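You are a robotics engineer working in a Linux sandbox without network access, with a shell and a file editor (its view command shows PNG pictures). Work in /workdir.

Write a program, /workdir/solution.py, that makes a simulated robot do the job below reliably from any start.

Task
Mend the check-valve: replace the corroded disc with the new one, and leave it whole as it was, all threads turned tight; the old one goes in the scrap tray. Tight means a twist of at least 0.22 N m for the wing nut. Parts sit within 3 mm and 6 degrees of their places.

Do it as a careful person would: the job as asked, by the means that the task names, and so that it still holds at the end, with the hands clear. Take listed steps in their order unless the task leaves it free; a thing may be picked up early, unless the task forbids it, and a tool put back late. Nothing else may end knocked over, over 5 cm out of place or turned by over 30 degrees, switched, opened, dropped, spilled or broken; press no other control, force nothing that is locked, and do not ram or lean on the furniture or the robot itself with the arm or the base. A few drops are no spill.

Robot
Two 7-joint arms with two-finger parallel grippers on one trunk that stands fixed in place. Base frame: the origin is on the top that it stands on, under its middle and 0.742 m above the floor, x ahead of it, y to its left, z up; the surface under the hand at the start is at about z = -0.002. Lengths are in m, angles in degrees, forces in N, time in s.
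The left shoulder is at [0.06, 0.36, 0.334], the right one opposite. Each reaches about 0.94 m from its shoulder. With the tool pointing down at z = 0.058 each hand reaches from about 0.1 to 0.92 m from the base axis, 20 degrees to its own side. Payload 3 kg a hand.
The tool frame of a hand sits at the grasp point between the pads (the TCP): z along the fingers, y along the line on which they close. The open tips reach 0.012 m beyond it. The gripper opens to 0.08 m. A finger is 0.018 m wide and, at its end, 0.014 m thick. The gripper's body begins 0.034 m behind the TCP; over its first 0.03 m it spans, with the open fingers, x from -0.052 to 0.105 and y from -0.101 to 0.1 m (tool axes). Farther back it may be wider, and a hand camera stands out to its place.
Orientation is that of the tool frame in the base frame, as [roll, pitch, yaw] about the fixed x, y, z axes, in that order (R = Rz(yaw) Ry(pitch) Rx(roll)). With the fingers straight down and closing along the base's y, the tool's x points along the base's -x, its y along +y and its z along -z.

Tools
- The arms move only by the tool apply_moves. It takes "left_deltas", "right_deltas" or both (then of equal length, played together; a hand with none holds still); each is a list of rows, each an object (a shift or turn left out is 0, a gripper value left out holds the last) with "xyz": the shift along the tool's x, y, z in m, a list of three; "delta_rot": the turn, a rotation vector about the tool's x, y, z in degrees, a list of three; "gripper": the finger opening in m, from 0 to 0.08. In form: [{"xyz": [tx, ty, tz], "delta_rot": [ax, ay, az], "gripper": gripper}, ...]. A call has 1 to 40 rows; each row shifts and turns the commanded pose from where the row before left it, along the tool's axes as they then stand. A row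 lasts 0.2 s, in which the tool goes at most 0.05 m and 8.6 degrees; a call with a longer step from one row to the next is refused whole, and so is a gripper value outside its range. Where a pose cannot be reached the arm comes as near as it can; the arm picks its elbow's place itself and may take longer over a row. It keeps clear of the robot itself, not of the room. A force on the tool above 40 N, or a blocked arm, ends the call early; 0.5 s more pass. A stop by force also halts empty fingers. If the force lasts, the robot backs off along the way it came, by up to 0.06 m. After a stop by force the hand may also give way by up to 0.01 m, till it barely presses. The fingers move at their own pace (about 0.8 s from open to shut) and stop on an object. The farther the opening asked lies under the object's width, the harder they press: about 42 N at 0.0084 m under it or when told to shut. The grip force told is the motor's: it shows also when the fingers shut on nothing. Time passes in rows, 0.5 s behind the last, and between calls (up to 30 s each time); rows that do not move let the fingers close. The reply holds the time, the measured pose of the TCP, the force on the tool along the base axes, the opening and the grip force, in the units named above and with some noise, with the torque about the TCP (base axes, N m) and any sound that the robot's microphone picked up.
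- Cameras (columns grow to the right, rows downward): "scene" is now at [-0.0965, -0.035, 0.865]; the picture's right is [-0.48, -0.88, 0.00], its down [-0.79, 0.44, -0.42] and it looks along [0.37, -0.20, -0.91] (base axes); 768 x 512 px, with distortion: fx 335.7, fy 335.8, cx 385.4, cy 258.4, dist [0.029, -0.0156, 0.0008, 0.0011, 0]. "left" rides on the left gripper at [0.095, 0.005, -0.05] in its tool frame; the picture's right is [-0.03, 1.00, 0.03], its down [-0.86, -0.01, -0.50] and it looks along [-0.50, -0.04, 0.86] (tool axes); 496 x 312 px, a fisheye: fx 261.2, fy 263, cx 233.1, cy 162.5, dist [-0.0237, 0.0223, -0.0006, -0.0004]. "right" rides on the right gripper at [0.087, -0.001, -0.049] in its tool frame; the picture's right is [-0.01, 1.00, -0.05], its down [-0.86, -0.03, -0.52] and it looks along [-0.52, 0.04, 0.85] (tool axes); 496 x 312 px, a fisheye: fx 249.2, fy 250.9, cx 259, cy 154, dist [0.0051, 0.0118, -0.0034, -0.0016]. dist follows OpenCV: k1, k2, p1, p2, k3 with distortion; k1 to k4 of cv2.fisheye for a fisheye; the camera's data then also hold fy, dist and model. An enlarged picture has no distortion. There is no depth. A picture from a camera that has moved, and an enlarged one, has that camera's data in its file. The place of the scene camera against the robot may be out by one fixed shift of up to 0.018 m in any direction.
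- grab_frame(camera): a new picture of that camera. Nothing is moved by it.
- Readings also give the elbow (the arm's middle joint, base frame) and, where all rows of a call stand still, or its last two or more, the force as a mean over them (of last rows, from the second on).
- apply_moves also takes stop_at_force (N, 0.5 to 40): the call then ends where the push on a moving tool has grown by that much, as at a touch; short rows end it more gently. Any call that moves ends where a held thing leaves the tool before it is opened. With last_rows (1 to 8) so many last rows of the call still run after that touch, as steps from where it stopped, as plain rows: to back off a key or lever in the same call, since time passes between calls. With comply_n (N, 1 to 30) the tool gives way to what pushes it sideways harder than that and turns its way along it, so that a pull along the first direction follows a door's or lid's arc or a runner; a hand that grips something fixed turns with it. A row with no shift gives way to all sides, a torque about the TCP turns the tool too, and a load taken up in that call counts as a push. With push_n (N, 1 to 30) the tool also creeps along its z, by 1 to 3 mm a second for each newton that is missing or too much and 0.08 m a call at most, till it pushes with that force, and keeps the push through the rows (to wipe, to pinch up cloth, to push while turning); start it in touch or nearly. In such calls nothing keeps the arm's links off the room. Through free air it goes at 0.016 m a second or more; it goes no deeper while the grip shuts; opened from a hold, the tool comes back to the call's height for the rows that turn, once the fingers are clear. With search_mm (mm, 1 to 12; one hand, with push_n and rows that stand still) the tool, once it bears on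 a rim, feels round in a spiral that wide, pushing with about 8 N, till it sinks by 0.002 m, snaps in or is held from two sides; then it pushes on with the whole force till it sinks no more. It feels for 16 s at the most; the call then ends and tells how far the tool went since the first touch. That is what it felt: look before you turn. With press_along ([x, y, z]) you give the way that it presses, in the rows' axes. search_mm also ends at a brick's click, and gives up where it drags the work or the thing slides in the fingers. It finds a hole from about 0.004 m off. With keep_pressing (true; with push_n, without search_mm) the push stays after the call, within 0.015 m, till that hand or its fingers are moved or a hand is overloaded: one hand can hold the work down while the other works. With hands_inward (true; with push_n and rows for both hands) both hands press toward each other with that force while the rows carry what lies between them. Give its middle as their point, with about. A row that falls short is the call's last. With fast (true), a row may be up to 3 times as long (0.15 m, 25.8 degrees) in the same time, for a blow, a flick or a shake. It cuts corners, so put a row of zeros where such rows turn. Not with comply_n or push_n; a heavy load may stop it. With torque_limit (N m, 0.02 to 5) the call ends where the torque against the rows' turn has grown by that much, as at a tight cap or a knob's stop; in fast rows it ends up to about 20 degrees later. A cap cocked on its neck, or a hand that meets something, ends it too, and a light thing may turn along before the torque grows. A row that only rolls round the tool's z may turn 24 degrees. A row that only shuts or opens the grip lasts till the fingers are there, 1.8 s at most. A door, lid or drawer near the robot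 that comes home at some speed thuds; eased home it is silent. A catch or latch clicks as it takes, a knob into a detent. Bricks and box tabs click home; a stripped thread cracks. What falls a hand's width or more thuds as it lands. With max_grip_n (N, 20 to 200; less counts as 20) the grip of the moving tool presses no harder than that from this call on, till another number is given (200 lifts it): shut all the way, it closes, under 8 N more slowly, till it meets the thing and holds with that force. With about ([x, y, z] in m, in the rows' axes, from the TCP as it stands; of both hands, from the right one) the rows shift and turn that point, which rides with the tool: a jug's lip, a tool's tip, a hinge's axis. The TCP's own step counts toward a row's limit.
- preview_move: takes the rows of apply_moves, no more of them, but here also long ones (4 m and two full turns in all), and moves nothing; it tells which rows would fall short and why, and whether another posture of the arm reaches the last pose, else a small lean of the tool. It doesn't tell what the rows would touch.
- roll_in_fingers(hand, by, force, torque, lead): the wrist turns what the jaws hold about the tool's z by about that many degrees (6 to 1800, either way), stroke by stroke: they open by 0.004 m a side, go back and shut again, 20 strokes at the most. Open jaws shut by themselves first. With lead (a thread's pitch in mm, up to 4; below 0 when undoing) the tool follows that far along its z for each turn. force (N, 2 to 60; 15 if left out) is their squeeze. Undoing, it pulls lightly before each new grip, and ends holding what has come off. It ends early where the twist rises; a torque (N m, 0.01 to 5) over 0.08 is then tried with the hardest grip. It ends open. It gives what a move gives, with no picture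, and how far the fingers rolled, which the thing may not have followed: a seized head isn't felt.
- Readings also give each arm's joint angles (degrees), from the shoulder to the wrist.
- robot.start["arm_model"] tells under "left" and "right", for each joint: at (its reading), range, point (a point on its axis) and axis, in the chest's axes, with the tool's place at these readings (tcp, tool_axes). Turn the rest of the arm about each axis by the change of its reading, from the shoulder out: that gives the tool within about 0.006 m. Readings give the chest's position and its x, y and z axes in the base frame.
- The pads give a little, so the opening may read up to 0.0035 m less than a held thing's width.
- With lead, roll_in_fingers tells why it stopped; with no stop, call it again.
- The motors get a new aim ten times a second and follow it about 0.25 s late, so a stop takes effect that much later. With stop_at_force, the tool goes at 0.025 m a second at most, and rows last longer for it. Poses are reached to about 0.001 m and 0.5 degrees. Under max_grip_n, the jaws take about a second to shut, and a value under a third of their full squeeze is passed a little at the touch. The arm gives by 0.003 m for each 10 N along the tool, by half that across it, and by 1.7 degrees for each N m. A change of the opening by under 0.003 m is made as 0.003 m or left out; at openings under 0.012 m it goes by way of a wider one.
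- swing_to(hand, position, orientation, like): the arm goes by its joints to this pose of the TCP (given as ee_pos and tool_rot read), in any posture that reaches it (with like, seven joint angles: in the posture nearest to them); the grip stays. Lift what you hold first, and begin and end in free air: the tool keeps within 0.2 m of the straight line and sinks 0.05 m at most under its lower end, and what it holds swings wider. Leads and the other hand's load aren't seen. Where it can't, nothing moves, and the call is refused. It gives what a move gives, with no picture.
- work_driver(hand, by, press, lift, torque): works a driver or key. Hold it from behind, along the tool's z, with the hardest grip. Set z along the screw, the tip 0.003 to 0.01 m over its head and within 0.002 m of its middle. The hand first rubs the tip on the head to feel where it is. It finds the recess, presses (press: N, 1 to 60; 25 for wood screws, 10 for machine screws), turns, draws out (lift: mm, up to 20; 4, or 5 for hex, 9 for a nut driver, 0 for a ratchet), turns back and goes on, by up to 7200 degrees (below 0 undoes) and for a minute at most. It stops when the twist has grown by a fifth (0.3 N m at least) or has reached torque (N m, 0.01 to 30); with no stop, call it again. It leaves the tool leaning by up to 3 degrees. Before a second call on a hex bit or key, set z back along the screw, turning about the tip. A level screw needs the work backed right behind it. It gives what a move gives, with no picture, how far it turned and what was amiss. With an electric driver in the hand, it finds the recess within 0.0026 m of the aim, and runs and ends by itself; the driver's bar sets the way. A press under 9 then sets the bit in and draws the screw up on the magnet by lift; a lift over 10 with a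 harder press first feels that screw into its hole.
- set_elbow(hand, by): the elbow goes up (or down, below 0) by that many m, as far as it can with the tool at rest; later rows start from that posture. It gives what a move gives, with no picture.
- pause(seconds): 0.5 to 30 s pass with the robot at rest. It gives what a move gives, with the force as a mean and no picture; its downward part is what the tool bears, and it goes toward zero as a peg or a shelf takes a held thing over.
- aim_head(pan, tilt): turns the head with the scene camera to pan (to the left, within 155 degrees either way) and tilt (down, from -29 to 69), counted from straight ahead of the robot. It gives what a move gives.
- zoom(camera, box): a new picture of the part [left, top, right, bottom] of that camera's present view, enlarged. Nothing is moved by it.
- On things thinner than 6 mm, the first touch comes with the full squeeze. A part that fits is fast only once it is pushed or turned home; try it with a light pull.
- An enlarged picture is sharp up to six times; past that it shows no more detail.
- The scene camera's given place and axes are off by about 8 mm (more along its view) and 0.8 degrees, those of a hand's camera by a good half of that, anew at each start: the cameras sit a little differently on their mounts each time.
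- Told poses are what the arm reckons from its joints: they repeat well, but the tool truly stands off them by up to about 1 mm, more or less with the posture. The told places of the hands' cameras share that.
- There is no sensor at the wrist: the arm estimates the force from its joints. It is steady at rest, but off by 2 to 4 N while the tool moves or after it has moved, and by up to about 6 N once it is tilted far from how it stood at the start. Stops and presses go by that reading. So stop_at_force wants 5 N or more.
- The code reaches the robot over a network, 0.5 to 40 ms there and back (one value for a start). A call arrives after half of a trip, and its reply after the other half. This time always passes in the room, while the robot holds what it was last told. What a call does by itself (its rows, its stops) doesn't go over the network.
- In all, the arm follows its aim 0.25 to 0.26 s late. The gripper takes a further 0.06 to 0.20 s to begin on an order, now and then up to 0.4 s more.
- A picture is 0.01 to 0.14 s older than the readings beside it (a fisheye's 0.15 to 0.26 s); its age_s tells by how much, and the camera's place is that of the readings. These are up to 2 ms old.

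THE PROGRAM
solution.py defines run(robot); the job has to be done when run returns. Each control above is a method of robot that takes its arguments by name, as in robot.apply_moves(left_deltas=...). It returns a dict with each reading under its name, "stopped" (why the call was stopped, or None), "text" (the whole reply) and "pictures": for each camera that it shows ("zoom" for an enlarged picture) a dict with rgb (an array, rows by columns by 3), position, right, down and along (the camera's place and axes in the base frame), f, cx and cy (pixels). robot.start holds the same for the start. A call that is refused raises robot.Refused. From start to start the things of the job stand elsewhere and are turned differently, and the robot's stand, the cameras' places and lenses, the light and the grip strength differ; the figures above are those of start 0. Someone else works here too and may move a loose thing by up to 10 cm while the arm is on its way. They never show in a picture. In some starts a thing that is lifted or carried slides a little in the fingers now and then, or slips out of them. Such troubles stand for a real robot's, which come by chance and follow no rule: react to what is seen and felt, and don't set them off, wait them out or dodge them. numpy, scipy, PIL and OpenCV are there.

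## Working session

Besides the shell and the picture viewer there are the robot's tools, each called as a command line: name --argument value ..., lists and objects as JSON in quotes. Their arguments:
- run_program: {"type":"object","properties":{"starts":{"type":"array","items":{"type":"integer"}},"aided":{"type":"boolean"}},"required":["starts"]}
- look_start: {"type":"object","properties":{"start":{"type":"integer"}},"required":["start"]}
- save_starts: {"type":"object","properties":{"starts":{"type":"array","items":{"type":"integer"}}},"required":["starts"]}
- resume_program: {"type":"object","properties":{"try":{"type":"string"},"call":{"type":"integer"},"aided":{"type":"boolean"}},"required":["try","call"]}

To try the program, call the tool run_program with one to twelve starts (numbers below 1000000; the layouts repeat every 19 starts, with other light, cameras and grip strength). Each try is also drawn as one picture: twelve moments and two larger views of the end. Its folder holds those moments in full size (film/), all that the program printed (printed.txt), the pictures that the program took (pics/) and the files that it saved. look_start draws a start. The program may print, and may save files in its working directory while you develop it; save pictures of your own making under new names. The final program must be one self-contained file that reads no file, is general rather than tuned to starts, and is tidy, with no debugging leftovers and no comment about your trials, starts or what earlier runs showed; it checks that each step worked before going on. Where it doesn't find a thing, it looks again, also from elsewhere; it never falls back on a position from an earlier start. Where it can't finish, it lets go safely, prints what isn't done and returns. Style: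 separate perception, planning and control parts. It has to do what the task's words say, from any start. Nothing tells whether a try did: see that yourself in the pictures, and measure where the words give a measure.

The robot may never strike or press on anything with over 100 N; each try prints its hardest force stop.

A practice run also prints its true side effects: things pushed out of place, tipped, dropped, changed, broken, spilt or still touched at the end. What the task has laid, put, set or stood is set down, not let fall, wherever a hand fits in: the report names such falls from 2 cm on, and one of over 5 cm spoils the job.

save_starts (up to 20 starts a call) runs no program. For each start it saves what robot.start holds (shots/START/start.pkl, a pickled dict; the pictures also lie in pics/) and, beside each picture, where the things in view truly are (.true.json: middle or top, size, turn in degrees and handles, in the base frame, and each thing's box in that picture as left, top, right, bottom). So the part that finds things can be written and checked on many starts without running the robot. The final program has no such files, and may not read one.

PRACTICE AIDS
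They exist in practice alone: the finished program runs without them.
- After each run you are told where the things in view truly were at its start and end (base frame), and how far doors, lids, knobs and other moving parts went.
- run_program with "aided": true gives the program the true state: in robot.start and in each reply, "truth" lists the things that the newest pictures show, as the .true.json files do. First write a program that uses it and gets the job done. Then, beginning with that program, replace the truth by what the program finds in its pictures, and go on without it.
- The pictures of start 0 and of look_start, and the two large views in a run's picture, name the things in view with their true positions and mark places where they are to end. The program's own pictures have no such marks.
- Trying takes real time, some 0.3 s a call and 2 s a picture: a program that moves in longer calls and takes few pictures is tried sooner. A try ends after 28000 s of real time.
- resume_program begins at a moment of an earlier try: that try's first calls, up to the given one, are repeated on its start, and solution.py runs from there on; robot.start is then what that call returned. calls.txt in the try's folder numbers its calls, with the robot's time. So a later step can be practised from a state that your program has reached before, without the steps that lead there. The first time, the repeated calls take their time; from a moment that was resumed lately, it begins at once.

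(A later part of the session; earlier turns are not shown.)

View /workdir/pics/v.png

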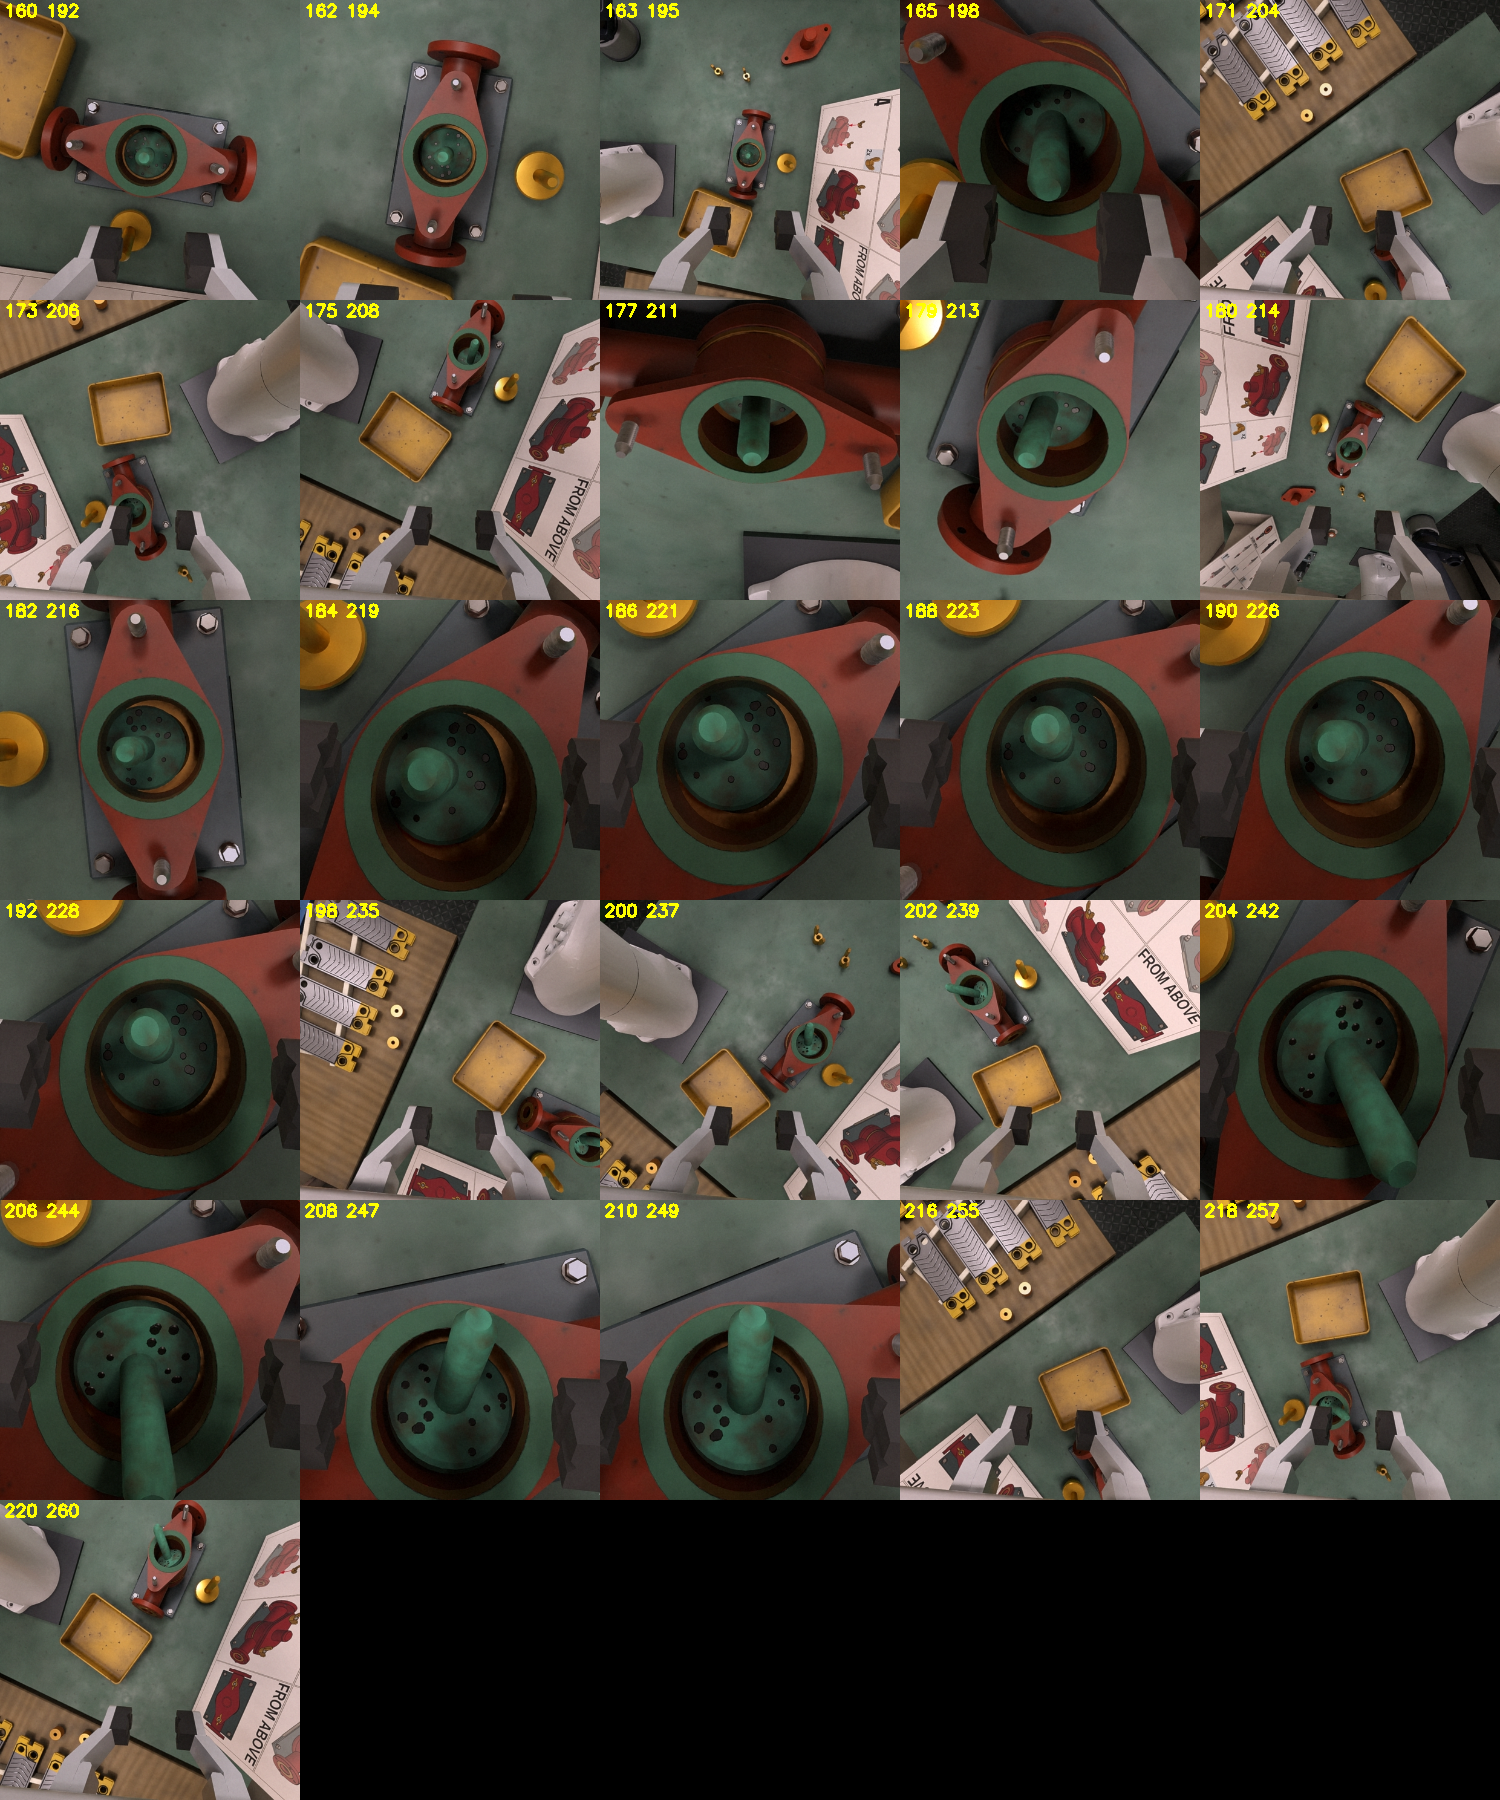

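```bash
cd /workdir && cat src/b_models.py src/d_finding.py
```

```text
from a_geometry import *
# ---------------------------------------------------------------------------
# Models. Lengths are in mm at size 1; each origin is the middle of the foot.
# ---------------------------------------------------------------------------

STUD_X = 56.3
DISC_SEAT, BONNET_SEAT, NUT_SEAT = 27.6, 68.4, 80.7
THREAD_LENGTH = 8.2
PITCH = 1.25 * MM
FINGER_TIP = 12 * MM
TRAY_HEIGHT, TRAY_FLOOR = 30 * MM, 4 * MM
LEAFLET_WIDTH = 430 * MM
LEAST_BENCH_DEPTH = 600 * MM


def lozenge(low, high):
    ends = [lathe((12.5, low), (12.5, high), x=x) for x in (-STUD_X, STUD_X)]
    return np.vstack([lathe((35, low), (35, high))] + ends)


def pipe(radius, start, end):
    return lathe((radius, start), (radius, end))[:, ::-1] + [0, 0, 33.9]


def bonnet_solids(z):
    return [lathe((23.5, z), (25, z + 6.5)), lozenge(z + 6.1, z + 12.1),
            lathe((14.5, z + 12.1), (14.5, z + 41), (11.6, z + 43.9))]


def wing(side):
    outline = [(6, 2.2), (11.7, 3.9), (17.5, 12.8), (17.5, 20.4), (14.6, 22.4), (9.7, 20.4), (5.7, 10.3)]
    return slab([(side * x, z) for x, z in outline], 2.2)


def tray_shape(length, width):
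    x, y, wall, height = length / 2, width / 2, 5 * MM, (0, TRAY_HEIGHT)
    walls = [block((s * x, s * (x - wall)), (-y, y), height) for s in (-1, 1)]
    walls += [block((-x, x), (s * y, s * (y - wall)), height) for s in (-1, 1)]
    return Shape(walls + [block((-x, x), (-y, y), (0, TRAY_FLOOR))], scale=1, spacing=8 * MM)


def leaflet_shape(width):
    """A card tent whose near foot runs along y."""
    corners = [(x, y, z) for x, z in ((0, 0), (0.1, 0.28), (0.2, 0)) for y in (-width / 2, width / 2)]
    return Shape([corners], scale=1, spacing=0.02)


BODY_SOLIDS = [block((-80.7, 80.7), (-48.6, 48.6), (0, 6.5)), lathe((34.6, 7.5), (34.6, 67.4)),
               lozenge(66.4, 73.9), pipe(17.5, -86.5, 86.5), pipe(32.7, 85.6, 94.1), pipe(32.7, -94.1, -85.6)]
BODY_SOLIDS += [lathe((3.9, 73.9), (3.9, 90.9), (2.1, 95.2), x=x, corners=16) for x in (-STUD_X, STUD_X)]
BODY = Shape(BODY_SOLIDS, [(ring(25.8, 74.4), Z), (ring(34, 74.4), Z)], spacing=4 * MM)
CLOSED_VALVE = Shape(BODY_SOLIDS + bonnet_solids(BONNET_SEAT)[1:], spacing=4 * MM)
BONNET = Shape(bonnet_solids(0), [(ring(4.8, 12.1, x=x, corners=16), Z) for x in (-STUD_X, STUD_X)])
NUT = Shape([lathe((8.25, 0.2), (8.25, 10.3)), wing(-1), wing(1)], [(ring(4.3, 10.3, corners=20), Z)],
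            spacing=1.3 * MM)
DISC = Shape([lathe((15.5, 0), (21, 13.4)), lathe((23.2, 13.2), (23.2, 18.1), (21.9, 19.8)),
              lathe((6.75, 19), (6.75, 66), (3.9, 71.8), corners=20)], spacing=2 * MM)

FINGER = Shape([block((-9.5, 9.5), (0, 14.5), (-6, 12)),
                np.vstack([block((-9.5, 9.5), (8, 15), [-5]), block((-10.5, 10.5), (12, 27), (-20, -36))])],
               spacing=5 * MM)
PALM = Shape([np.vstack([block((-20, 20), (-101, 101), [-34]), block((-31, 31), (-103, 103), (-95, -135))]),
              block((-53, -20), (-18, 18), (-42, -85)), slab([(95, -45), (115, -71), (95, -88), (74, -61)], 16),
              slab([(28, -88), (82, -66), (88, -80), (28, -102)], 7),
              lathe((46, -100), (62, -165), (62, -295), corners=12)], spacing=12 * MM)
PALM_FRONT = Shape([block((-20, 22), (-101, 101), (-33, -60))])
WRIST = Shape([lathe((60, -75), (95, -30), (95, 75), corners=12)], spacing=30 * MM)
SHOULDER = Shape([np.vstack([lathe((70, 150), (85, 700), corners=12), ring(85, 600, x=-20, corners=12)]
                            + [lathe((72, 270), (72, 410), y=y, corners=12) for y in (-75, 75)])], spacing=40 * MM)
ARM_BASE = Shape([lathe((100, 0), (100, 150), corners=12), lathe((85, 0), (85, 700), corners=12)], spacing=40 * MM)
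MAST = Shape([lathe((50, 0), (50, 900), corners=12)], spacing=40 * MM)


def fingers(tool, opening):
    return [Thing(FINGER, tool @ turn(angle * Z) @ Pose(opening / 2 * Y)) for angle in (0, 180)]


def whole_hand(tool, opening):
    return fingers(tool, opening) + [Thing(PALM, tool)]


# grip: height of the grasp; width: the part's width there; handles: points at which it can be taken anyhow;
# topple: the most tilt from which it falls back onto its foot; flank: the least tilt at which it stays lying
Kind = namedtuple("Kind", "shape colour grip width handles topple flank")
WING_NUT = Kind(NUT, "brass", 14.0, 16.5, [15 * Z, 5 * Z], 36, 90)
VALVE_BONNET = Kind(BONNET, "red", 32.0, 29.0, [34 * Z, 9 * Z - 29 * Y, 9 * Z + 29 * Y, -5 * Z, 4 * Z], 66, 125)
NEW_DISC = Kind(DISC, "brass", 65.0, 13.5, [40 * Z, 56 * Z, 15 * Z], 36, 60)
OLD_DISC = NEW_DISC._replace(colour="green")


class Part(Thing):
    """A loose part of the valve; seat is its pose in the whole valve, and lost tells that pose is outdated."""

    def __init__(self, name, kind, valve, seat):
        self.name, self.kind, self.lost = name, kind, False
        self.seat = valve.pose @ Pose(np.array(seat) * MM * valve.size)
        self.grip = kind.grip * MM * valve.size * Z
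        self.width = kind.width * MM * valve.size
        self.opening = self.width + 14 * MM
        super().__init__(kind.shape, self.seat, valve.size)

    def found_at(self, pose):
        """Takes the pose, or its like half a turn away where that is nearer to the last known one."""
        pose = min(pose, pose @ turn(180 * Z), key=lambda like: np.linalg.norm(like.rotvec_to(self.pose)))
        self.pose, self.lost = standing(pose.p, pose.yaw) if pose.tilt < 3 else pose, False

    def thread_to(self, height, yaw):
        """Takes the pose in line with its seat, that high over it."""
        self.pose = standing(self.seat.p + max(height, 0) * Z, yaw)

    @property
    def upright(self):
        return self.pose.tilt < 6

    @property
    def over_seat(self):
        """The height over its seat, or infinity where it is not in line with it."""
        in_line = self.upright and not self.lost and flat_distance(self.pose.p, self.seat.p) < 3 * MM
        return self.pose.p[2] - self.seat.p[2] if in_line else np.inf

    @property
    def seated(self):
        return self.over_seat < 2.5 * MM

    @property
    def on_stud(self):
        return self.kind is WING_NUT and self.over_seat < 15 * MM


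class World:
    """What is known about the bench."""

    def __init__(self, parked_arms):
        self.valve = self.leaflet = self.tray = self.map = None
        self.parts = []
        self.stands = [Thing(MAST, Pose())] + [Thing(shape, pose) for pose in parked_arms
                                               for shape in (ARM_BASE, SHOULDER)]

    @property
    def table(self):
        return self.valve.pose.p[2] if self.valve else 0.0

    @property
    def back(self):
        """How far ahead a hand may go: a wall may stand right behind the leaflet."""
        return self.leaflet.middle[0] + 0.085 if self.leaflet else LEAST_BENCH_DEPTH

    def things(self, *without):
        known = [self.valve, self.leaflet, self.tray] + [p for p in self.parts if not p.lost] + self.stands
        return [t for t in known if t is not None and t not in without]
from c_vision import *
# ---------------------------------------------------------------------------
# Perception: finding the things of the job
# ---------------------------------------------------------------------------

FAIR_SUPPORT, GOOD_SUPPORT = 0.35, 0.48
VALVE_SUPPORT = 0.42
ON_THE_LEVEL = [5 * MM, 5 * MM, 0, 0, 0, 6]
ANY_WAY = [5 * MM, 5 * MM, 5 * MM, 3, 3, 6]


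def surrounded(view, mask, colour):
    """The share of the patch's surroundings that has the colour."""
    around = grown(mask, 14) & ~grown(mask, 5)
    return np.count_nonzero(view.colours[colour] & around) / max(np.count_nonzero(around), 1)


def coloured(view, thing, colour, others):
    """The share of the thing's outline that is filled with the colour, where nothing stands before it."""
    nearer = [t for t in others if 0.02 < view.pixel_size(t.middle) * view.f < view.pixel_size(thing.middle) * view.f]
    shown = view.silhouette([thing]) & ~view.silhouette(nearer + view.hand)
    return np.count_nonzero(view.colours[colour] & shown) / max(np.count_nonzero(shown), 1)


def valve_places(view):
    """Where the picture shows something large and red on the bench, the likeliest place first."""
    red = grown(grown(view.colours["red"], 2), -2)
    ranked = [(surrounded(view, mask, "bench"), middle) for mask, middle in patches(view, red, 0.05, 0.005, 0.05)]
    return [middle * [1, 1, 0] for share, middle in sorted(ranked, key=lambda pair: -pair[0]) if share > 0.15]


def match_valve(view, shape, place, yaws, size=1.0):
    """The valve as this one picture shows it near the place, or None."""
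    guesses = sweep(view, [Thing(shape, standing(place, yaw), size) for yaw in yaws], "red", [], 0.045, 3)
    valve, share = best_fit([view], guesses, [], ANY_WAY, 4 * MM)
    return valve if share > VALVE_SUPPORT else None


def calibrate(views, valve, size_spread):
    """Fits the valve and the camera's error together; None where too few pictures bear the result out."""
    yaws = valve.pose.yaw + np.array([-4, 0, 4])
    matches = [(view, match_valve(view, valve.shape, valve.pose.p, yaws, valve.size)) for view in views]
    edges = [Edges(view, match, [], 0.6 * MM) for view, match in matches if match]
    if len(edges) < 4:
        return None
    freedom = [0.01, 0.01, 0.01, 0, 0, 2, size_spread] + [6 * MM] * 3 + [0.6] * 3
    for reach in np.geomspace(20 * MM, 0.5 * MM, 6):
        valve = adjust(valve, edges, freedom, reach)
    views = [e.view for e in edges]
    valve, camera = fit(views, valve, [], freedom, 0.8 * MM), views[0].camera
    camera.calibrated = support(views, valve) > VALVE_SUPPORT
    if not camera.calibrated:
        camera.error = Pose()
    return valve if camera.calibrated else None


def find_leaflet(views, valve):
    """The card that stands behind the valve, from the straight line along which its white meets the bench."""
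    place, borders = valve.pose.p, []
    for view in views:
        border = grown(grown(view.colours["white"], -1), 3) & grown(grown(view.colours["bench"], -4), 6)
        borders.append(view.on_level(np.argwhere(border & ~view.hand_mask)[:, ::-1], place[2]) - place)
    points = np.unique((np.vstack(borders) / (4 * MM)).round(), axis=0) * 4 * MM
    points = points[np.linalg.norm(points, axis=1) < 0.45]
    feet = []
    for yaw, distance in itertools.product(range(-40, 41), np.arange(0.06, 0.3, 4 * MM)):
        across, along, _ = (points @ turn(yaw * Z).R).T
        marks = np.unique(along[np.abs(across - distance) < 4 * MM].round(2))
        marks = max(np.split(marks, np.flatnonzero(np.diff(marks) > 0.1) + 1), key=len)
        feet.append((marks, yaw, distance))
    marks, yaw, distance = max(feet, key=lambda foot: len(foot[0]))
    if len(marks) < 12:
        return None
    pose = standing(place, yaw) @ Pose([distance, (marks[0] + marks[-1]) / 2, 0])
    return Thing(leaflet_shape(max(np.ptp(marks), 2 * LEAFLET_WIDTH - np.ptp(marks))), pose)


def find_tray(views, world):
    """The yellow tray, whose length and width vary, or None."""
    table, others = world.table, world.things(world.tray)
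    shapes = [tray_shape(length * MM, width * MM) for length in (141, 150, 159) for width in (112, 120, 128)]
    for colour, view in itertools.product(("yellow", "brass"), views):
        for mask, middle in patches(view, grown(grown(view.colours[colour], 3), -3), table, 0.003, 0.04):
            if surrounded(view, mask, "bench") > 0.1:
                trays = [Thing(shape, standing(middle, yaw)) for shape in shapes for yaw in range(0, 180, 5)]
                trays = sweep(view, trays, "brass", others, 0.06, 6)
                tray, share = best_fit(views, trays, others, ON_THE_LEVEL, 4 * MM)
                if share > FAIR_SUPPORT and coloured(view, tray, "brass", others) > 0.6:
                    return tray
    return None


def enough_support(match, part):
    """Less is asked of the corroded disc, which is as green as the bench, and of a part in the shadow of its seat."""
    in_seat = np.linalg.norm(match.middle - part.at(part.seat).middle) < 2 * MM
    return FAIR_SUPPORT if in_seat or part.kind is OLD_DISC else GOOD_SUPPORT


def match_part(view, part, others, span):
    """The part, resting as it is believed to, within span of where it is believed to be, and its support."""
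    yaws = [0] if part.shape is DISC and part.upright else range(-20, 21, 10)
    guesses = sweep(view, [part.at(part.pose.turned(yaw * Z)) for yaw in yaws], part.kind.colour, others, span, 2)
    return best_fit([view], [part] + guesses, others, ON_THE_LEVEL)


def match_on_stud(views, nut, others):
    """The nut at whatever height and turn it has on its stud, and its support."""
    guesses = [nut.at(nut.seat @ standing(rise * MM * Z, yaw))
               for rise in np.arange(0, THREAD_LENGTH + 2, 1.5) for yaw in range(0, 180, 10)]
    guesses.sort(key=lambda guess: -support(views[-1:], guess, others, 1 * MM))
    return best_fit(views, guesses[:4], others, [0.1 * MM, 0.1 * MM, 3 * MM, 0, 0, 6], 1.5 * MM)


def match_held(view, part, tool, others):
    """The part as it sits between the pads, where it can only slide, swivel and spin, and its support."""
    spins = [0] if part.shape is DISC else range(-30, 31, 6)
    guesses = [part.at(tool @ Pose(slide * MM * Z) @ turn(swivel * Y) @ tool.inverse() @ part.pose @ turn(spin * Z))
               for slide in (-2, 0, 2, 4, 6) for swivel in (-10, 0, 10) for spin in spins]
    guesses.sort(key=lambda guess: -support([view], guess, others, 1 * MM))
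    return best_fit([view], [part] + guesses[:4], others, [2 * MM, 0.5 * MM, 2 * MM, 0, 5, 5], 1.5 * MM, tool.R)


def match_anyhow(views, part, place, others):
    """The part at any tilt and turn with its bulk near the place, and its support."""
    turns = [turn(bearing * Z) @ turn(tilt * Y) @ turn(spin * Z) for tilt in range(0, 181, 18)
             for bearing in np.arange(0, 360, 360 / int(1 + 20 * np.sin(np.radians(tilt))))
             for spin in ([0] if part.shape is DISC else np.arange(0, 180, 22.5))]
    bulk = part.shape.points.mean(0) * part.size
    tumbled = [part.at(pose.shifted(place - pose(bulk))) for pose in turns]
    guesses = []
    for view in views:
        for guess in sweep(view, tumbled, part.kind.colour, others, 0.6 * part.radius, 6):
            ray = unit(guess.middle - view.pose.p) * part.radius
            along = [guess.at(guess.pose.shifted(share * ray)) for share in np.linspace(-0.7, 0.7, 15)]
            guesses.append(max(along, key=lambda thing: support(views, thing, others, 0.07 * part.radius)))
    guesses = [fit(views, guess, others, ANY_WAY, 0.12 * part.radius) for guess in guesses]
    return best_fit(views, guesses + [part.at(part.seat)], others, ANY_WAY)


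def landings(part, world):
    """Where a part last known over the valve or the tray would come down; there its colour may not give it away."""
    drops = [part.middle - fall * Z for fall in np.arange(0, part.middle[2] - world.table, 4 * MM)]
    under = [thing for thing in world.things(part) if thing in (world.valve, world.tray) or thing.shape is BONNET]
    return [place for place in drops if any(thing.comes_near(place[None], 12 * MM) for thing in under)][:1]


def vacant(view, place, radius, others):
    """Whether the picture shows nothing unknown that stands out from the bench within radius of the place."""
    cells = place + np.vstack([ring(r, 0) for r in np.arange(5 * MM, radius, 4 * MM)])
    covered = view.hand_mask | grown(view.silhouette([t for t in others if t.radius < 0.2]), 8)
    cells = cells[view.shows(cells) & ~view.sample(covered, cells)]
    striking = grown(view.colours["brass"] | view.colours["red"], -3)
    return np.count_nonzero(view.sample(striking, cells)) <= 0.02 * len(cells)


def sightings(views, part, world):
    """Places at which wide pictures agree on something unknown of the part's colour, the likeliest first."""
    step, colour, others = 4 * MM, part.kind.colour, world.things(part)
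    offsets = np.arange(-0.35, 0.35, step)
    grid = np.stack(np.meshgrid(offsets, offsets, np.arange(step, 0.13, step)), -1) + [*part.pose.p[:2], world.table]
    solid = sum(view.sample(view.colours[colour], grid).astype(int) for view in views) >= 2
    points = grid[solid]
    votes = np.zeros(len(points))
    for view in views:
        alike = [thing for thing in others if thing.radius > 0.2 or coloured(view, thing, colour, []) > 0.3]
        explained = grown(view.silhouette(alike), 5) | view.hand_mask
        telling = view.shows(points, others) & ~view.sample(explained, points)
        votes += telling * np.where(view.sample(grown(view.colours[colour], 2), points), 1, -len(views))
    solid[solid] = votes >= 2
    labels, _ = ndimage.label(solid, np.ones((3, 3, 3)))
    ranked = []
    for label, count in enumerate(np.bincount(labels.ravel())):
        oddness = abs(np.log(count * step ** 3 / (2.5 * part.shape.volume)))
        if oddness < 2.2:
            place = grid[labels == label].mean(0)
            oddness += 10 * (flat_distance(place, part.pose.p) + place[2]) + world.valve.comes_near(place[None], 0.015)
            ranked.append((oddness, place))
    return [place for _, place in sorted(ranked, key=lambda pair: pair[0])]


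class BenchMap:
    """Which cells round the valve are bare, and how high unknown things on the others may stand."""
    CELL, CELLS, LOW, TALL = 0.01, 141, 0.07, 0.3

    def __init__(self, views, world):
        self.corner = world.valve.pose.p - self.CELL * (self.CELLS // 2) * (X + Y)
        self.cells = self.corner + self.CELL * block(range(self.CELLS), range(self.CELLS), [0])
        bare, low, known = np.zeros((3, len(self.cells)), bool)
        for view in views:
            shown = view.shows(self.cells) & ~view.sample(view.hand_mask, self.cells)
            covered = view.sample(grown(view.silhouette(world.things()), 3), self.cells)
            bare |= shown & ~covered & view.sample(grown(view.colours["bench"], -1), self.cells)
            low |= shown & ~covered & ~view.sample(grown(grown(view.colours["white"], 20), -20), self.cells)
        for thing in world.things():
            known |= thing.distance(self.cells) < 0.035
        square = (self.CELLS, self.CELLS)
        free = grown(grown((bare | known).reshape(square), 1), -1)
        tall = grown(grown(~free & ~low.reshape(square), -3), 4)
        self.heights = self.corner[2] + np.where(tall, self.TALL, np.where(free, 0, self.LOW))
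        self.room = self.CELL * cv2.distanceTransform(free.astype(np.uint8), cv2.DIST_L2, 5).ravel()

    def take(self, spot):
        """Notes that something stands at the spot."""
        self.room = np.minimum(self.room, np.linalg.norm(self.cells - spot, axis=1) - 0.03)

    def clearance(self, points):
        rows, columns = np.clip(((points - self.corner)[:, :2] / self.CELL).round(), 0, self.CELLS - 1).astype(int).T
        return np.min(points[:, 2] - self.heights[rows, columns])
```

```bash
cd /workdir && cat src/c_vision.py; cat dev/build.py; cat dev/drop.py; cat dev/log.sh
```

```text
from b_models import *
# ---------------------------------------------------------------------------
# Perception: pictures, and shapes fitted to their edges
# ---------------------------------------------------------------------------

CONTRAST_AXES = np.array([[0.33, 0.33, 0.33], [1, -1, 0], [0.35, 0.35, -0.7]], np.float32)


def told_pose(picture):
    axes = np.stack([picture["right"], picture["down"], picture["along"]], 1)
    return Pose(picture["position"], Rotation.from_matrix(axes).as_matrix())


class Camera:
    """A camera's lens, its seat on the tool, and how far it truly stands off its told pose."""

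    def __init__(self, picture, tool=Pose()):
        self.mount = tool.inverse() @ told_pose(picture)
        self.error = Pose()
        self.calibrated, self.bench_tone = False, None
        self.f, self.centre = picture["f"], np.array([picture["cx"], picture["cy"]])
        self.fisheye = picture.get("model") == "fisheye"
        self.size = np.array(picture["rgb"].shape[1::-1])

    def box_round(self, point, radius, tool=Pose()):
        """The part of the camera's view that holds a ball round the point."""
        v = (tool @ self.mount @ self.error).inverse()(point)
        off_axis = min(np.arctan2(np.hypot(v[0], v[1]), v[2]), 1.2)
        middle = self.centre + self.f * unit(v[:2]) * (off_axis if self.fisheye else np.tan(off_axis))
        half = np.clip(self.f * np.arctan(radius / np.linalg.norm(v)), 42, 195)
        middle = np.clip(middle, 10, self.size - 10)
        return [int(c) for c in (*np.maximum(middle - half, 0), *np.minimum(middle + half, self.size))]


def gradients(rgb, blur):
    channels = np.log(cv2.GaussianBlur(rgb.astype(np.float32), (0, 0), blur) + 15) @ CONTRAST_AXES.T
    return cv2.Sobel(channels, -1, 1, 0) / 8, cv2.Sobel(channels, -1, 0, 1) / 8


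def edge_strength(gx, gy, nx, ny):
    """How much more the colour changes across an edge with this normal than along it."""
    across, along = gx * nx + gy * ny, gx * ny - gy * nx
    return np.maximum(np.linalg.norm(across, axis=-1) - 1.5 * np.linalg.norm(along, axis=-1), 0)


def belief(strength, half=0.025):
    return strength ** 2 / (strength ** 2 + half ** 2)


class View:
    """An enlarged (undistorted) picture; the parts of the camera's own hand stand in its way."""

    def __init__(self, picture, camera, hand=()):
        self.rgb, self.camera, self.hand = np.ascontiguousarray(picture["rgb"]), camera, list(hand)
        self.told = told_pose(picture)
        self.f, self.centre = picture["f"], np.array([picture["cx"], picture["cy"]])
        self.size = np.array(self.rgb.shape[1::-1])
        self.gradients = gradients(self.rgb, 1.1)

    @property
    def pose(self):
        return self.told @ self.camera.error

    def project(self, points):
        v = self.pose.inverse()(points)
        return v[..., :2] / np.maximum(v[..., 2:], 1e-3) * self.f + self.centre

    def ray(self, pixels):
        v = (np.asarray(pixels, float) - self.centre) / self.f
        return unit(np.concatenate([v, np.ones_like(v[..., :1])], -1) @ self.pose.R.T)

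    def on_level(self, pixels, z):
        ray = self.ray(pixels)
        return self.pose.p + ray * (z - self.pose.p[2]) / np.minimum(ray[..., 2:], -0.05)

    def pixel_size(self, points):
        return np.maximum(self.pose.inverse()(points)[..., 2], 0.02) / self.f

    def shows(self, points, others=()):
        pixels = self.project(points)
        shown = np.all((pixels > 3) & (pixels < self.size - 4), axis=1)
        for other in (*self.hand, *others):
            shown &= ~other.hides(points, self.pose.p)
        return shown

    def sample(self, image, points):
        pixels = np.clip(self.project(points).round(), 0, self.size - 1).astype(int)
        return image[pixels[..., 1], pixels[..., 0]]

    def silhouette(self, things):
        mask = np.zeros(self.rgb.shape[:2], np.uint8)
        for thing in things:
            for solid in thing.shape.solids:
                pixels = np.clip(self.project(thing.placed(solid)), -9999, 9999).round().astype(np.int32)
                cv2.fillConvexPoly(mask, cv2.convexHull(pixels), 1)
        return mask > 0

    def hand_mask(self):
        return grown(self.silhouette(self.hand), 0.03 * self.f)

    def colours(self):
        """Masks of the colours that tell the things apart, judged against the green of the bench."""
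        red, green, blue = cv2.split(np.log(cv2.GaussianBlur(self.rgb.astype(np.float32), (0, 0), 1.2) + 4))
        tones = np.dstack([red - green, green - blue, green])
        if self.camera.bench_tone is None:
            ahead = block(np.arange(0.1, 0.5, 0.01), np.arange(-0.45, 0.45, 0.01), [0])
            samples = self.sample(tones, ahead[self.shows(ahead)])
            self.camera.bench_tone = np.median(samples[samples[:, 0] <= np.median(samples[:, 0])], axis=0)
        redder, yellower, brighter = np.moveaxis(tones - self.camera.bench_tone, 2, 0)
        below_orange = (yellower < 0.85 * redder - 0.3) | (redder > 1)
        return {"red": below_orange & (redder > 0.4),
                "brass": ~below_orange & (redder > 0) & (yellower > 0.1) & (redder + yellower > 0.35),
                "yellow": ~below_orange & (redder > 0.2) & (yellower > 0.45),
                "green": redder < -0.1,
                "white": (redder - yellower > 0.12) & (redder < 0.45) & (brighter > 0.1),
                "bench": (np.abs(redder) < 0.12) & (np.abs(redder - yellower) < 0.16) & (np.abs(brighter) < 0.9)}


class Edges:
    """A thing's visible edge points, each matched to the nearest clear edge of a picture."""

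    def __init__(self, view, thing, others, reach):
        seen, _ = thing.shape.edges_seen_from(thing.local(view.pose.p))
        shown = view.shows(thing.placed(thing.shape.points[seen]), others)
        seen = seen[shown]
        self.view, self.points = view, thing.shape.points[seen]
        self.planes, self.weights, self.support, self.extent = np.zeros((0, 3)), np.zeros(0), 0.0, 0.0
        if len(seen) == 0:
            return
        points = thing.placed(self.points)
        pixels, size = view.project(points), view.pixel_size(points)
        along = view.project(points + 0.1 * MM * thing.shape.tangents[seen] @ thing.pose.R.T) - pixels
        lengths = np.linalg.norm(along, axis=1) * size / (0.1 * MM)
        across = unit(along)[:, ::-1] * [1, -1]
        width = np.maximum(reach / size, 1.0)
        count = int(np.clip(2.5 * np.median(width), 3, 40))
        steps = np.arange(-count, count + 1)
        probes = (pixels[:, None] + across[:, None] * steps[:, None]).astype(np.float32)
        gx, gy = (cv2.remap(g, probes, None, cv2.INTER_LINEAR) for g in view.gradients)
        strength = edge_strength(gx, gy, across[:, None, :1], across[:, None, 1:])
        before, here, after = strength[:, :-2], strength[:, 1:-1], strength[:, 2:]
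        peaks = belief(here) * ((here > before) & (here >= after))
        merit = peaks * np.exp(-0.5 * (steps[1:-1] / width[:, None]) ** 2)
        best = np.arange(len(seen)), merit.argmax(1)
        fine = 0.5 * (before - after)[best] / np.minimum((before + after - 2 * here)[best], -1e-9)
        found = pixels + across * (steps[1:-1][best[1]] + np.clip(fine, -0.5, 0.5))[:, None]
        self.planes = unit(np.c_[across * view.f, np.sum(across * (view.centre - found), 1)])
        self.weights = peaks[best] * lengths
        self.support = float(merit[best] @ lengths)
        self.extent = float(max(lengths.sum(), 0.25 * len(shown)))


def support(views, thing, others=(), reach=0.5 * MM):
    """The share of the thing's edges that the pictures bear out."""
    edges = [Edges(view, thing, others, reach) for view in views]
    return sum(e.support for e in edges) / (sum(e.extent for e in edges) + 1e-9)


def adjust(thing, edges, freedom, reach, axes=np.eye(3)):
    """Moves the thing a step towards the matched edges.

    freedom holds the spreads of its shift (m) and turn (degrees) in the given axes and,
    optionally, of its size and of the shift and turn of the camera, which is corrected in place.
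    """
    spread = np.zeros(13)
    spread[:len(freedom)] = freedom
    rows, misses = [], []
    for e in edges:
        eye, points = e.view.pose, thing.placed(e.points)
        normals, arms, rays = e.planes @ eye.R.T, points - thing.pose.p, points - eye.p
        misses.append(np.sum(normals * rays, 1))
        rows.append(np.c_[normals @ axes, np.radians(np.cross(arms, normals)) @ axes, np.sum(normals * arms, 1),
                          -e.planes, -np.radians(np.cross(rays, normals)) @ eye.R])
    rows, misses = np.vstack(rows) * spread, np.concatenate(misses)
    trust, step = np.concatenate([e.weights for e in edges]) / MM ** 2, np.zeros(13)
    for _ in range(6):
        weights = trust / (1 + ((misses + rows @ step) / (0.6 * reach)) ** 2)
        step = -np.linalg.solve(rows.T @ (rows * weights[:, None]) + np.eye(13), rows.T @ (weights * misses))
    step *= spread
    camera = edges[0].view.camera
    camera.error = camera.error @ Pose(step[7:10]) @ turn(step[10:])
    pose = thing.pose.shifted(axes @ step[:3]).turned(axes @ step[3:6])
    return Thing(thing.shape, pose, thing.size * (1 + step[6]))


def fit(views, thing, others, freedom, reach=2 * MM, axes=np.eye(3)):
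    """The thing drawn onto the pictures' edges from about reach away."""
    for r in np.geomspace(reach, 0.4 * MM, 7):
        thing = adjust(thing, [Edges(view, thing, others, r) for view in views], freedom, r, axes)
    return thing


def best_fit(views, guesses, others, freedom, reach=2 * MM, axes=np.eye(3)):
    """The best of the fits that start from the guesses, and its support."""
    fits = [fit(views, guess, others, freedom, reach, axes) for guess in guesses]
    return max(((f, support(views, f, others)) for f in fits), key=lambda pair: pair[1], default=(None, 0.0))


def sweep(view, guesses, colour, others, span, keep):
    """Slides each guess level over the picture, up to span away; gives the best placed ones first."""
    middle = guesses[0].middle
    cell = max(guesses[0].radius / 45, 0.55 * MM, float(view.pixel_size(middle)))
    shrink = float(view.pixel_size(middle)) / cell
    gx, gy = gradients(cv2.resize(view.rgb, None, fx=shrink, fy=shrink, interpolation=cv2.INTER_AREA), 0.7)
    maps = [belief(edge_strength(gx, gy, np.cos(a), np.sin(a)), 0.04) for a in np.arange(12) * np.pi / 12]
    maps = [cv2.GaussianBlur(cv2.dilate(m.astype(np.float32), np.ones((2, 2))), (0, 0), 1.0) for m in maps]
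    maps.append(cv2.resize(view.colours[colour].astype(np.float32), maps[0].shape[::-1],
                           interpolation=cv2.INTER_AREA))
    pad = int(span / cell) + 1
    windows = np.lib.stride_tricks.sliding_window_view(
        np.pad(maps, ((0, 0), (pad, pad + 1), (pad, pad + 1))), (2 * pad + 1, 2 * pad + 1), axis=(1, 2))
    ranked = []
    for guess in guesses:
        seen, _ = guess.shape.edges_seen_from(guess.local(view.pose.p))
        seen = seen[::len(seen) // 150 + 1]
        shown = seen[view.shows(guess.placed(guess.shape.points[seen]), others)]
        if len(shown) < 0.25 * len(seen):
            continue
        points = guess.placed(guess.shape.points[shown])
        pixels = view.project(points)
        along = view.project(points + 0.1 * MM * guess.shape.tangents[shown] @ guess.pose.R.T) - pixels
        normal = np.round(np.arctan2(-along[:, 0], along[:, 1]) * 12 / np.pi).astype(int) % 12
        columns, rows = (pixels * shrink).astype(int).T
        lengths = np.linalg.norm(along, axis=1)
        merit = np.tensordot(lengths / lengths.sum(), windows[normal, rows, columns], 1)
        merit += 0.4 * windows[-1, rows, columns].mean(0)
        shift = (np.array(np.unravel_index(merit.argmax(), merit.shape))[::-1] - pad) / shrink
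        place = view.on_level(view.project(guess.middle) + shift, guess.middle[2])
        ranked.append((merit.max(), guess.at(guess.pose.shifted(place - guess.middle))))
    return [guess for _, guess in sorted(ranked, key=lambda pair: -pair[0])[:keep]]


def grown(mask, pixels):
    """The mask widened, or narrowed where pixels is below zero."""
    disk = cv2.getStructuringElement(cv2.MORPH_ELLIPSE, (2 * int(abs(pixels)) + 1,) * 2)
    return (cv2.dilate if pixels > 0 else cv2.erode)(mask.astype(np.uint8), disk) > 0


def patches(view, mask, z, least, most):
    """Connected patches of the mask with an area (m^2, at height z) in the range: (mask, middle), largest first."""
    _, labels, stats, centres = cv2.connectedComponentsWithStats(mask.astype(np.uint8))
    middles = view.on_level(centres, z)
    areas = stats[:, cv2.CC_STAT_AREA] * view.pixel_size(middles) ** 2
    return [(labels == i, middles[i]) for i in np.argsort(-areas) if i > 0 and least < areas[i] < most]
"""python3 dev/build.py [final | key=value ...]"""
import sys,glob
def source():
    parts=[]
    for i,f in enumerate(sorted(glob.glob('/workdir/src/*.py'))):
        s=open(f).read()
        if i: s=s.split('\n',1)[1]
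        parts.append(s.strip('\n'))
    return '\n\n\n'.join(parts)+'\n'
def dev(cfg):
    suf=open('/workdir/dev/suffix.py').read().replace('#CFG#',f'_CFG.update({cfg!r})')
    if cfg.get('extra'): suf=suf.replace('#EXTRA#',open(cfg['extra']).read())
    return source()+suf
if __name__=='__main__':
    a=sys.argv[1:]
    if a==['final']: s=source()
    else:
        cfg=dict(x.split('=',1) for x in a)
        if 'upto' in cfg: cfg['upto']=int(cfg['upto'])
        s=dev(cfg)
    compile(s,'solution.py','exec'); open('/workdir/solution.py','w').write(s); print(len(source().split('\n')),'lines')
# forced drops: drop=name:nth travel with that load:share of the route[,...]
_DROPS = [d.split(':') for d in _CFG.get('drop', '').split(',') if d]; _CNT = {}
def _bt(arm, goal, *a):
    if arm.load and len(_R.log) > int(_CFG.get('after', _CFG['upto'])):
        n = arm.load.part.name; _CNT[n] = _CNT.get(n, 0) + 1
        seat = flat_distance(goal.p, arm.load.part.seat.p) < .02 and flat_distance(goal.p, arm.pose.p) > .02; _CNT['s' + n] = _CNT.get('s' + n, 0) + seat
        for name, k, share in _DROPS:
            if name in n and (k == str(_CNT[n]) or seat and k == f"s{_CNT['s' + n]}"): _R.cut = (float(share), arm.width + 0.012)
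_hook(Planner, 'route', before=lambda *a, **k: None)
_hook(Arm, 'travel', before=_bt)
if _CFG.get('compat'):
    _tug = Arm.tug
    def _oldtug(a):
        if len(_R.log) > _R.upto: return _tug(a)
        a.aim = a.aim.shifted(3.5 * MM * Z); return a.pose.p[2] - a.aim.p[2] > -2.2 * MM
    Arm.tug = _oldtug
#!/bin/bash
# dev/log.sh RUNPREFIX a b : debug lines of calls a..b
f=$(ls -d /workdir/runs/$1* | head -1); [ -f $f/debug.txt ] && f=$f/debug.txt || f=$f/printed.txt
awk -v a=$2 -v b=$3 '{ if (match($0,/\[[0-9]+\]/) && RSTART<6) n=substr($0,RSTART+1,RLENGTH-2)+0; if (n>=a && n<=b && $0 !~ /^ *$/) print }' $f | sed 's/array//g; s/the force on the tool changed.*/touch/; s/apply_moves //; s/ | assumed.* #/ #/; s/  */ /g' | cut -c1-${4:-200}
```

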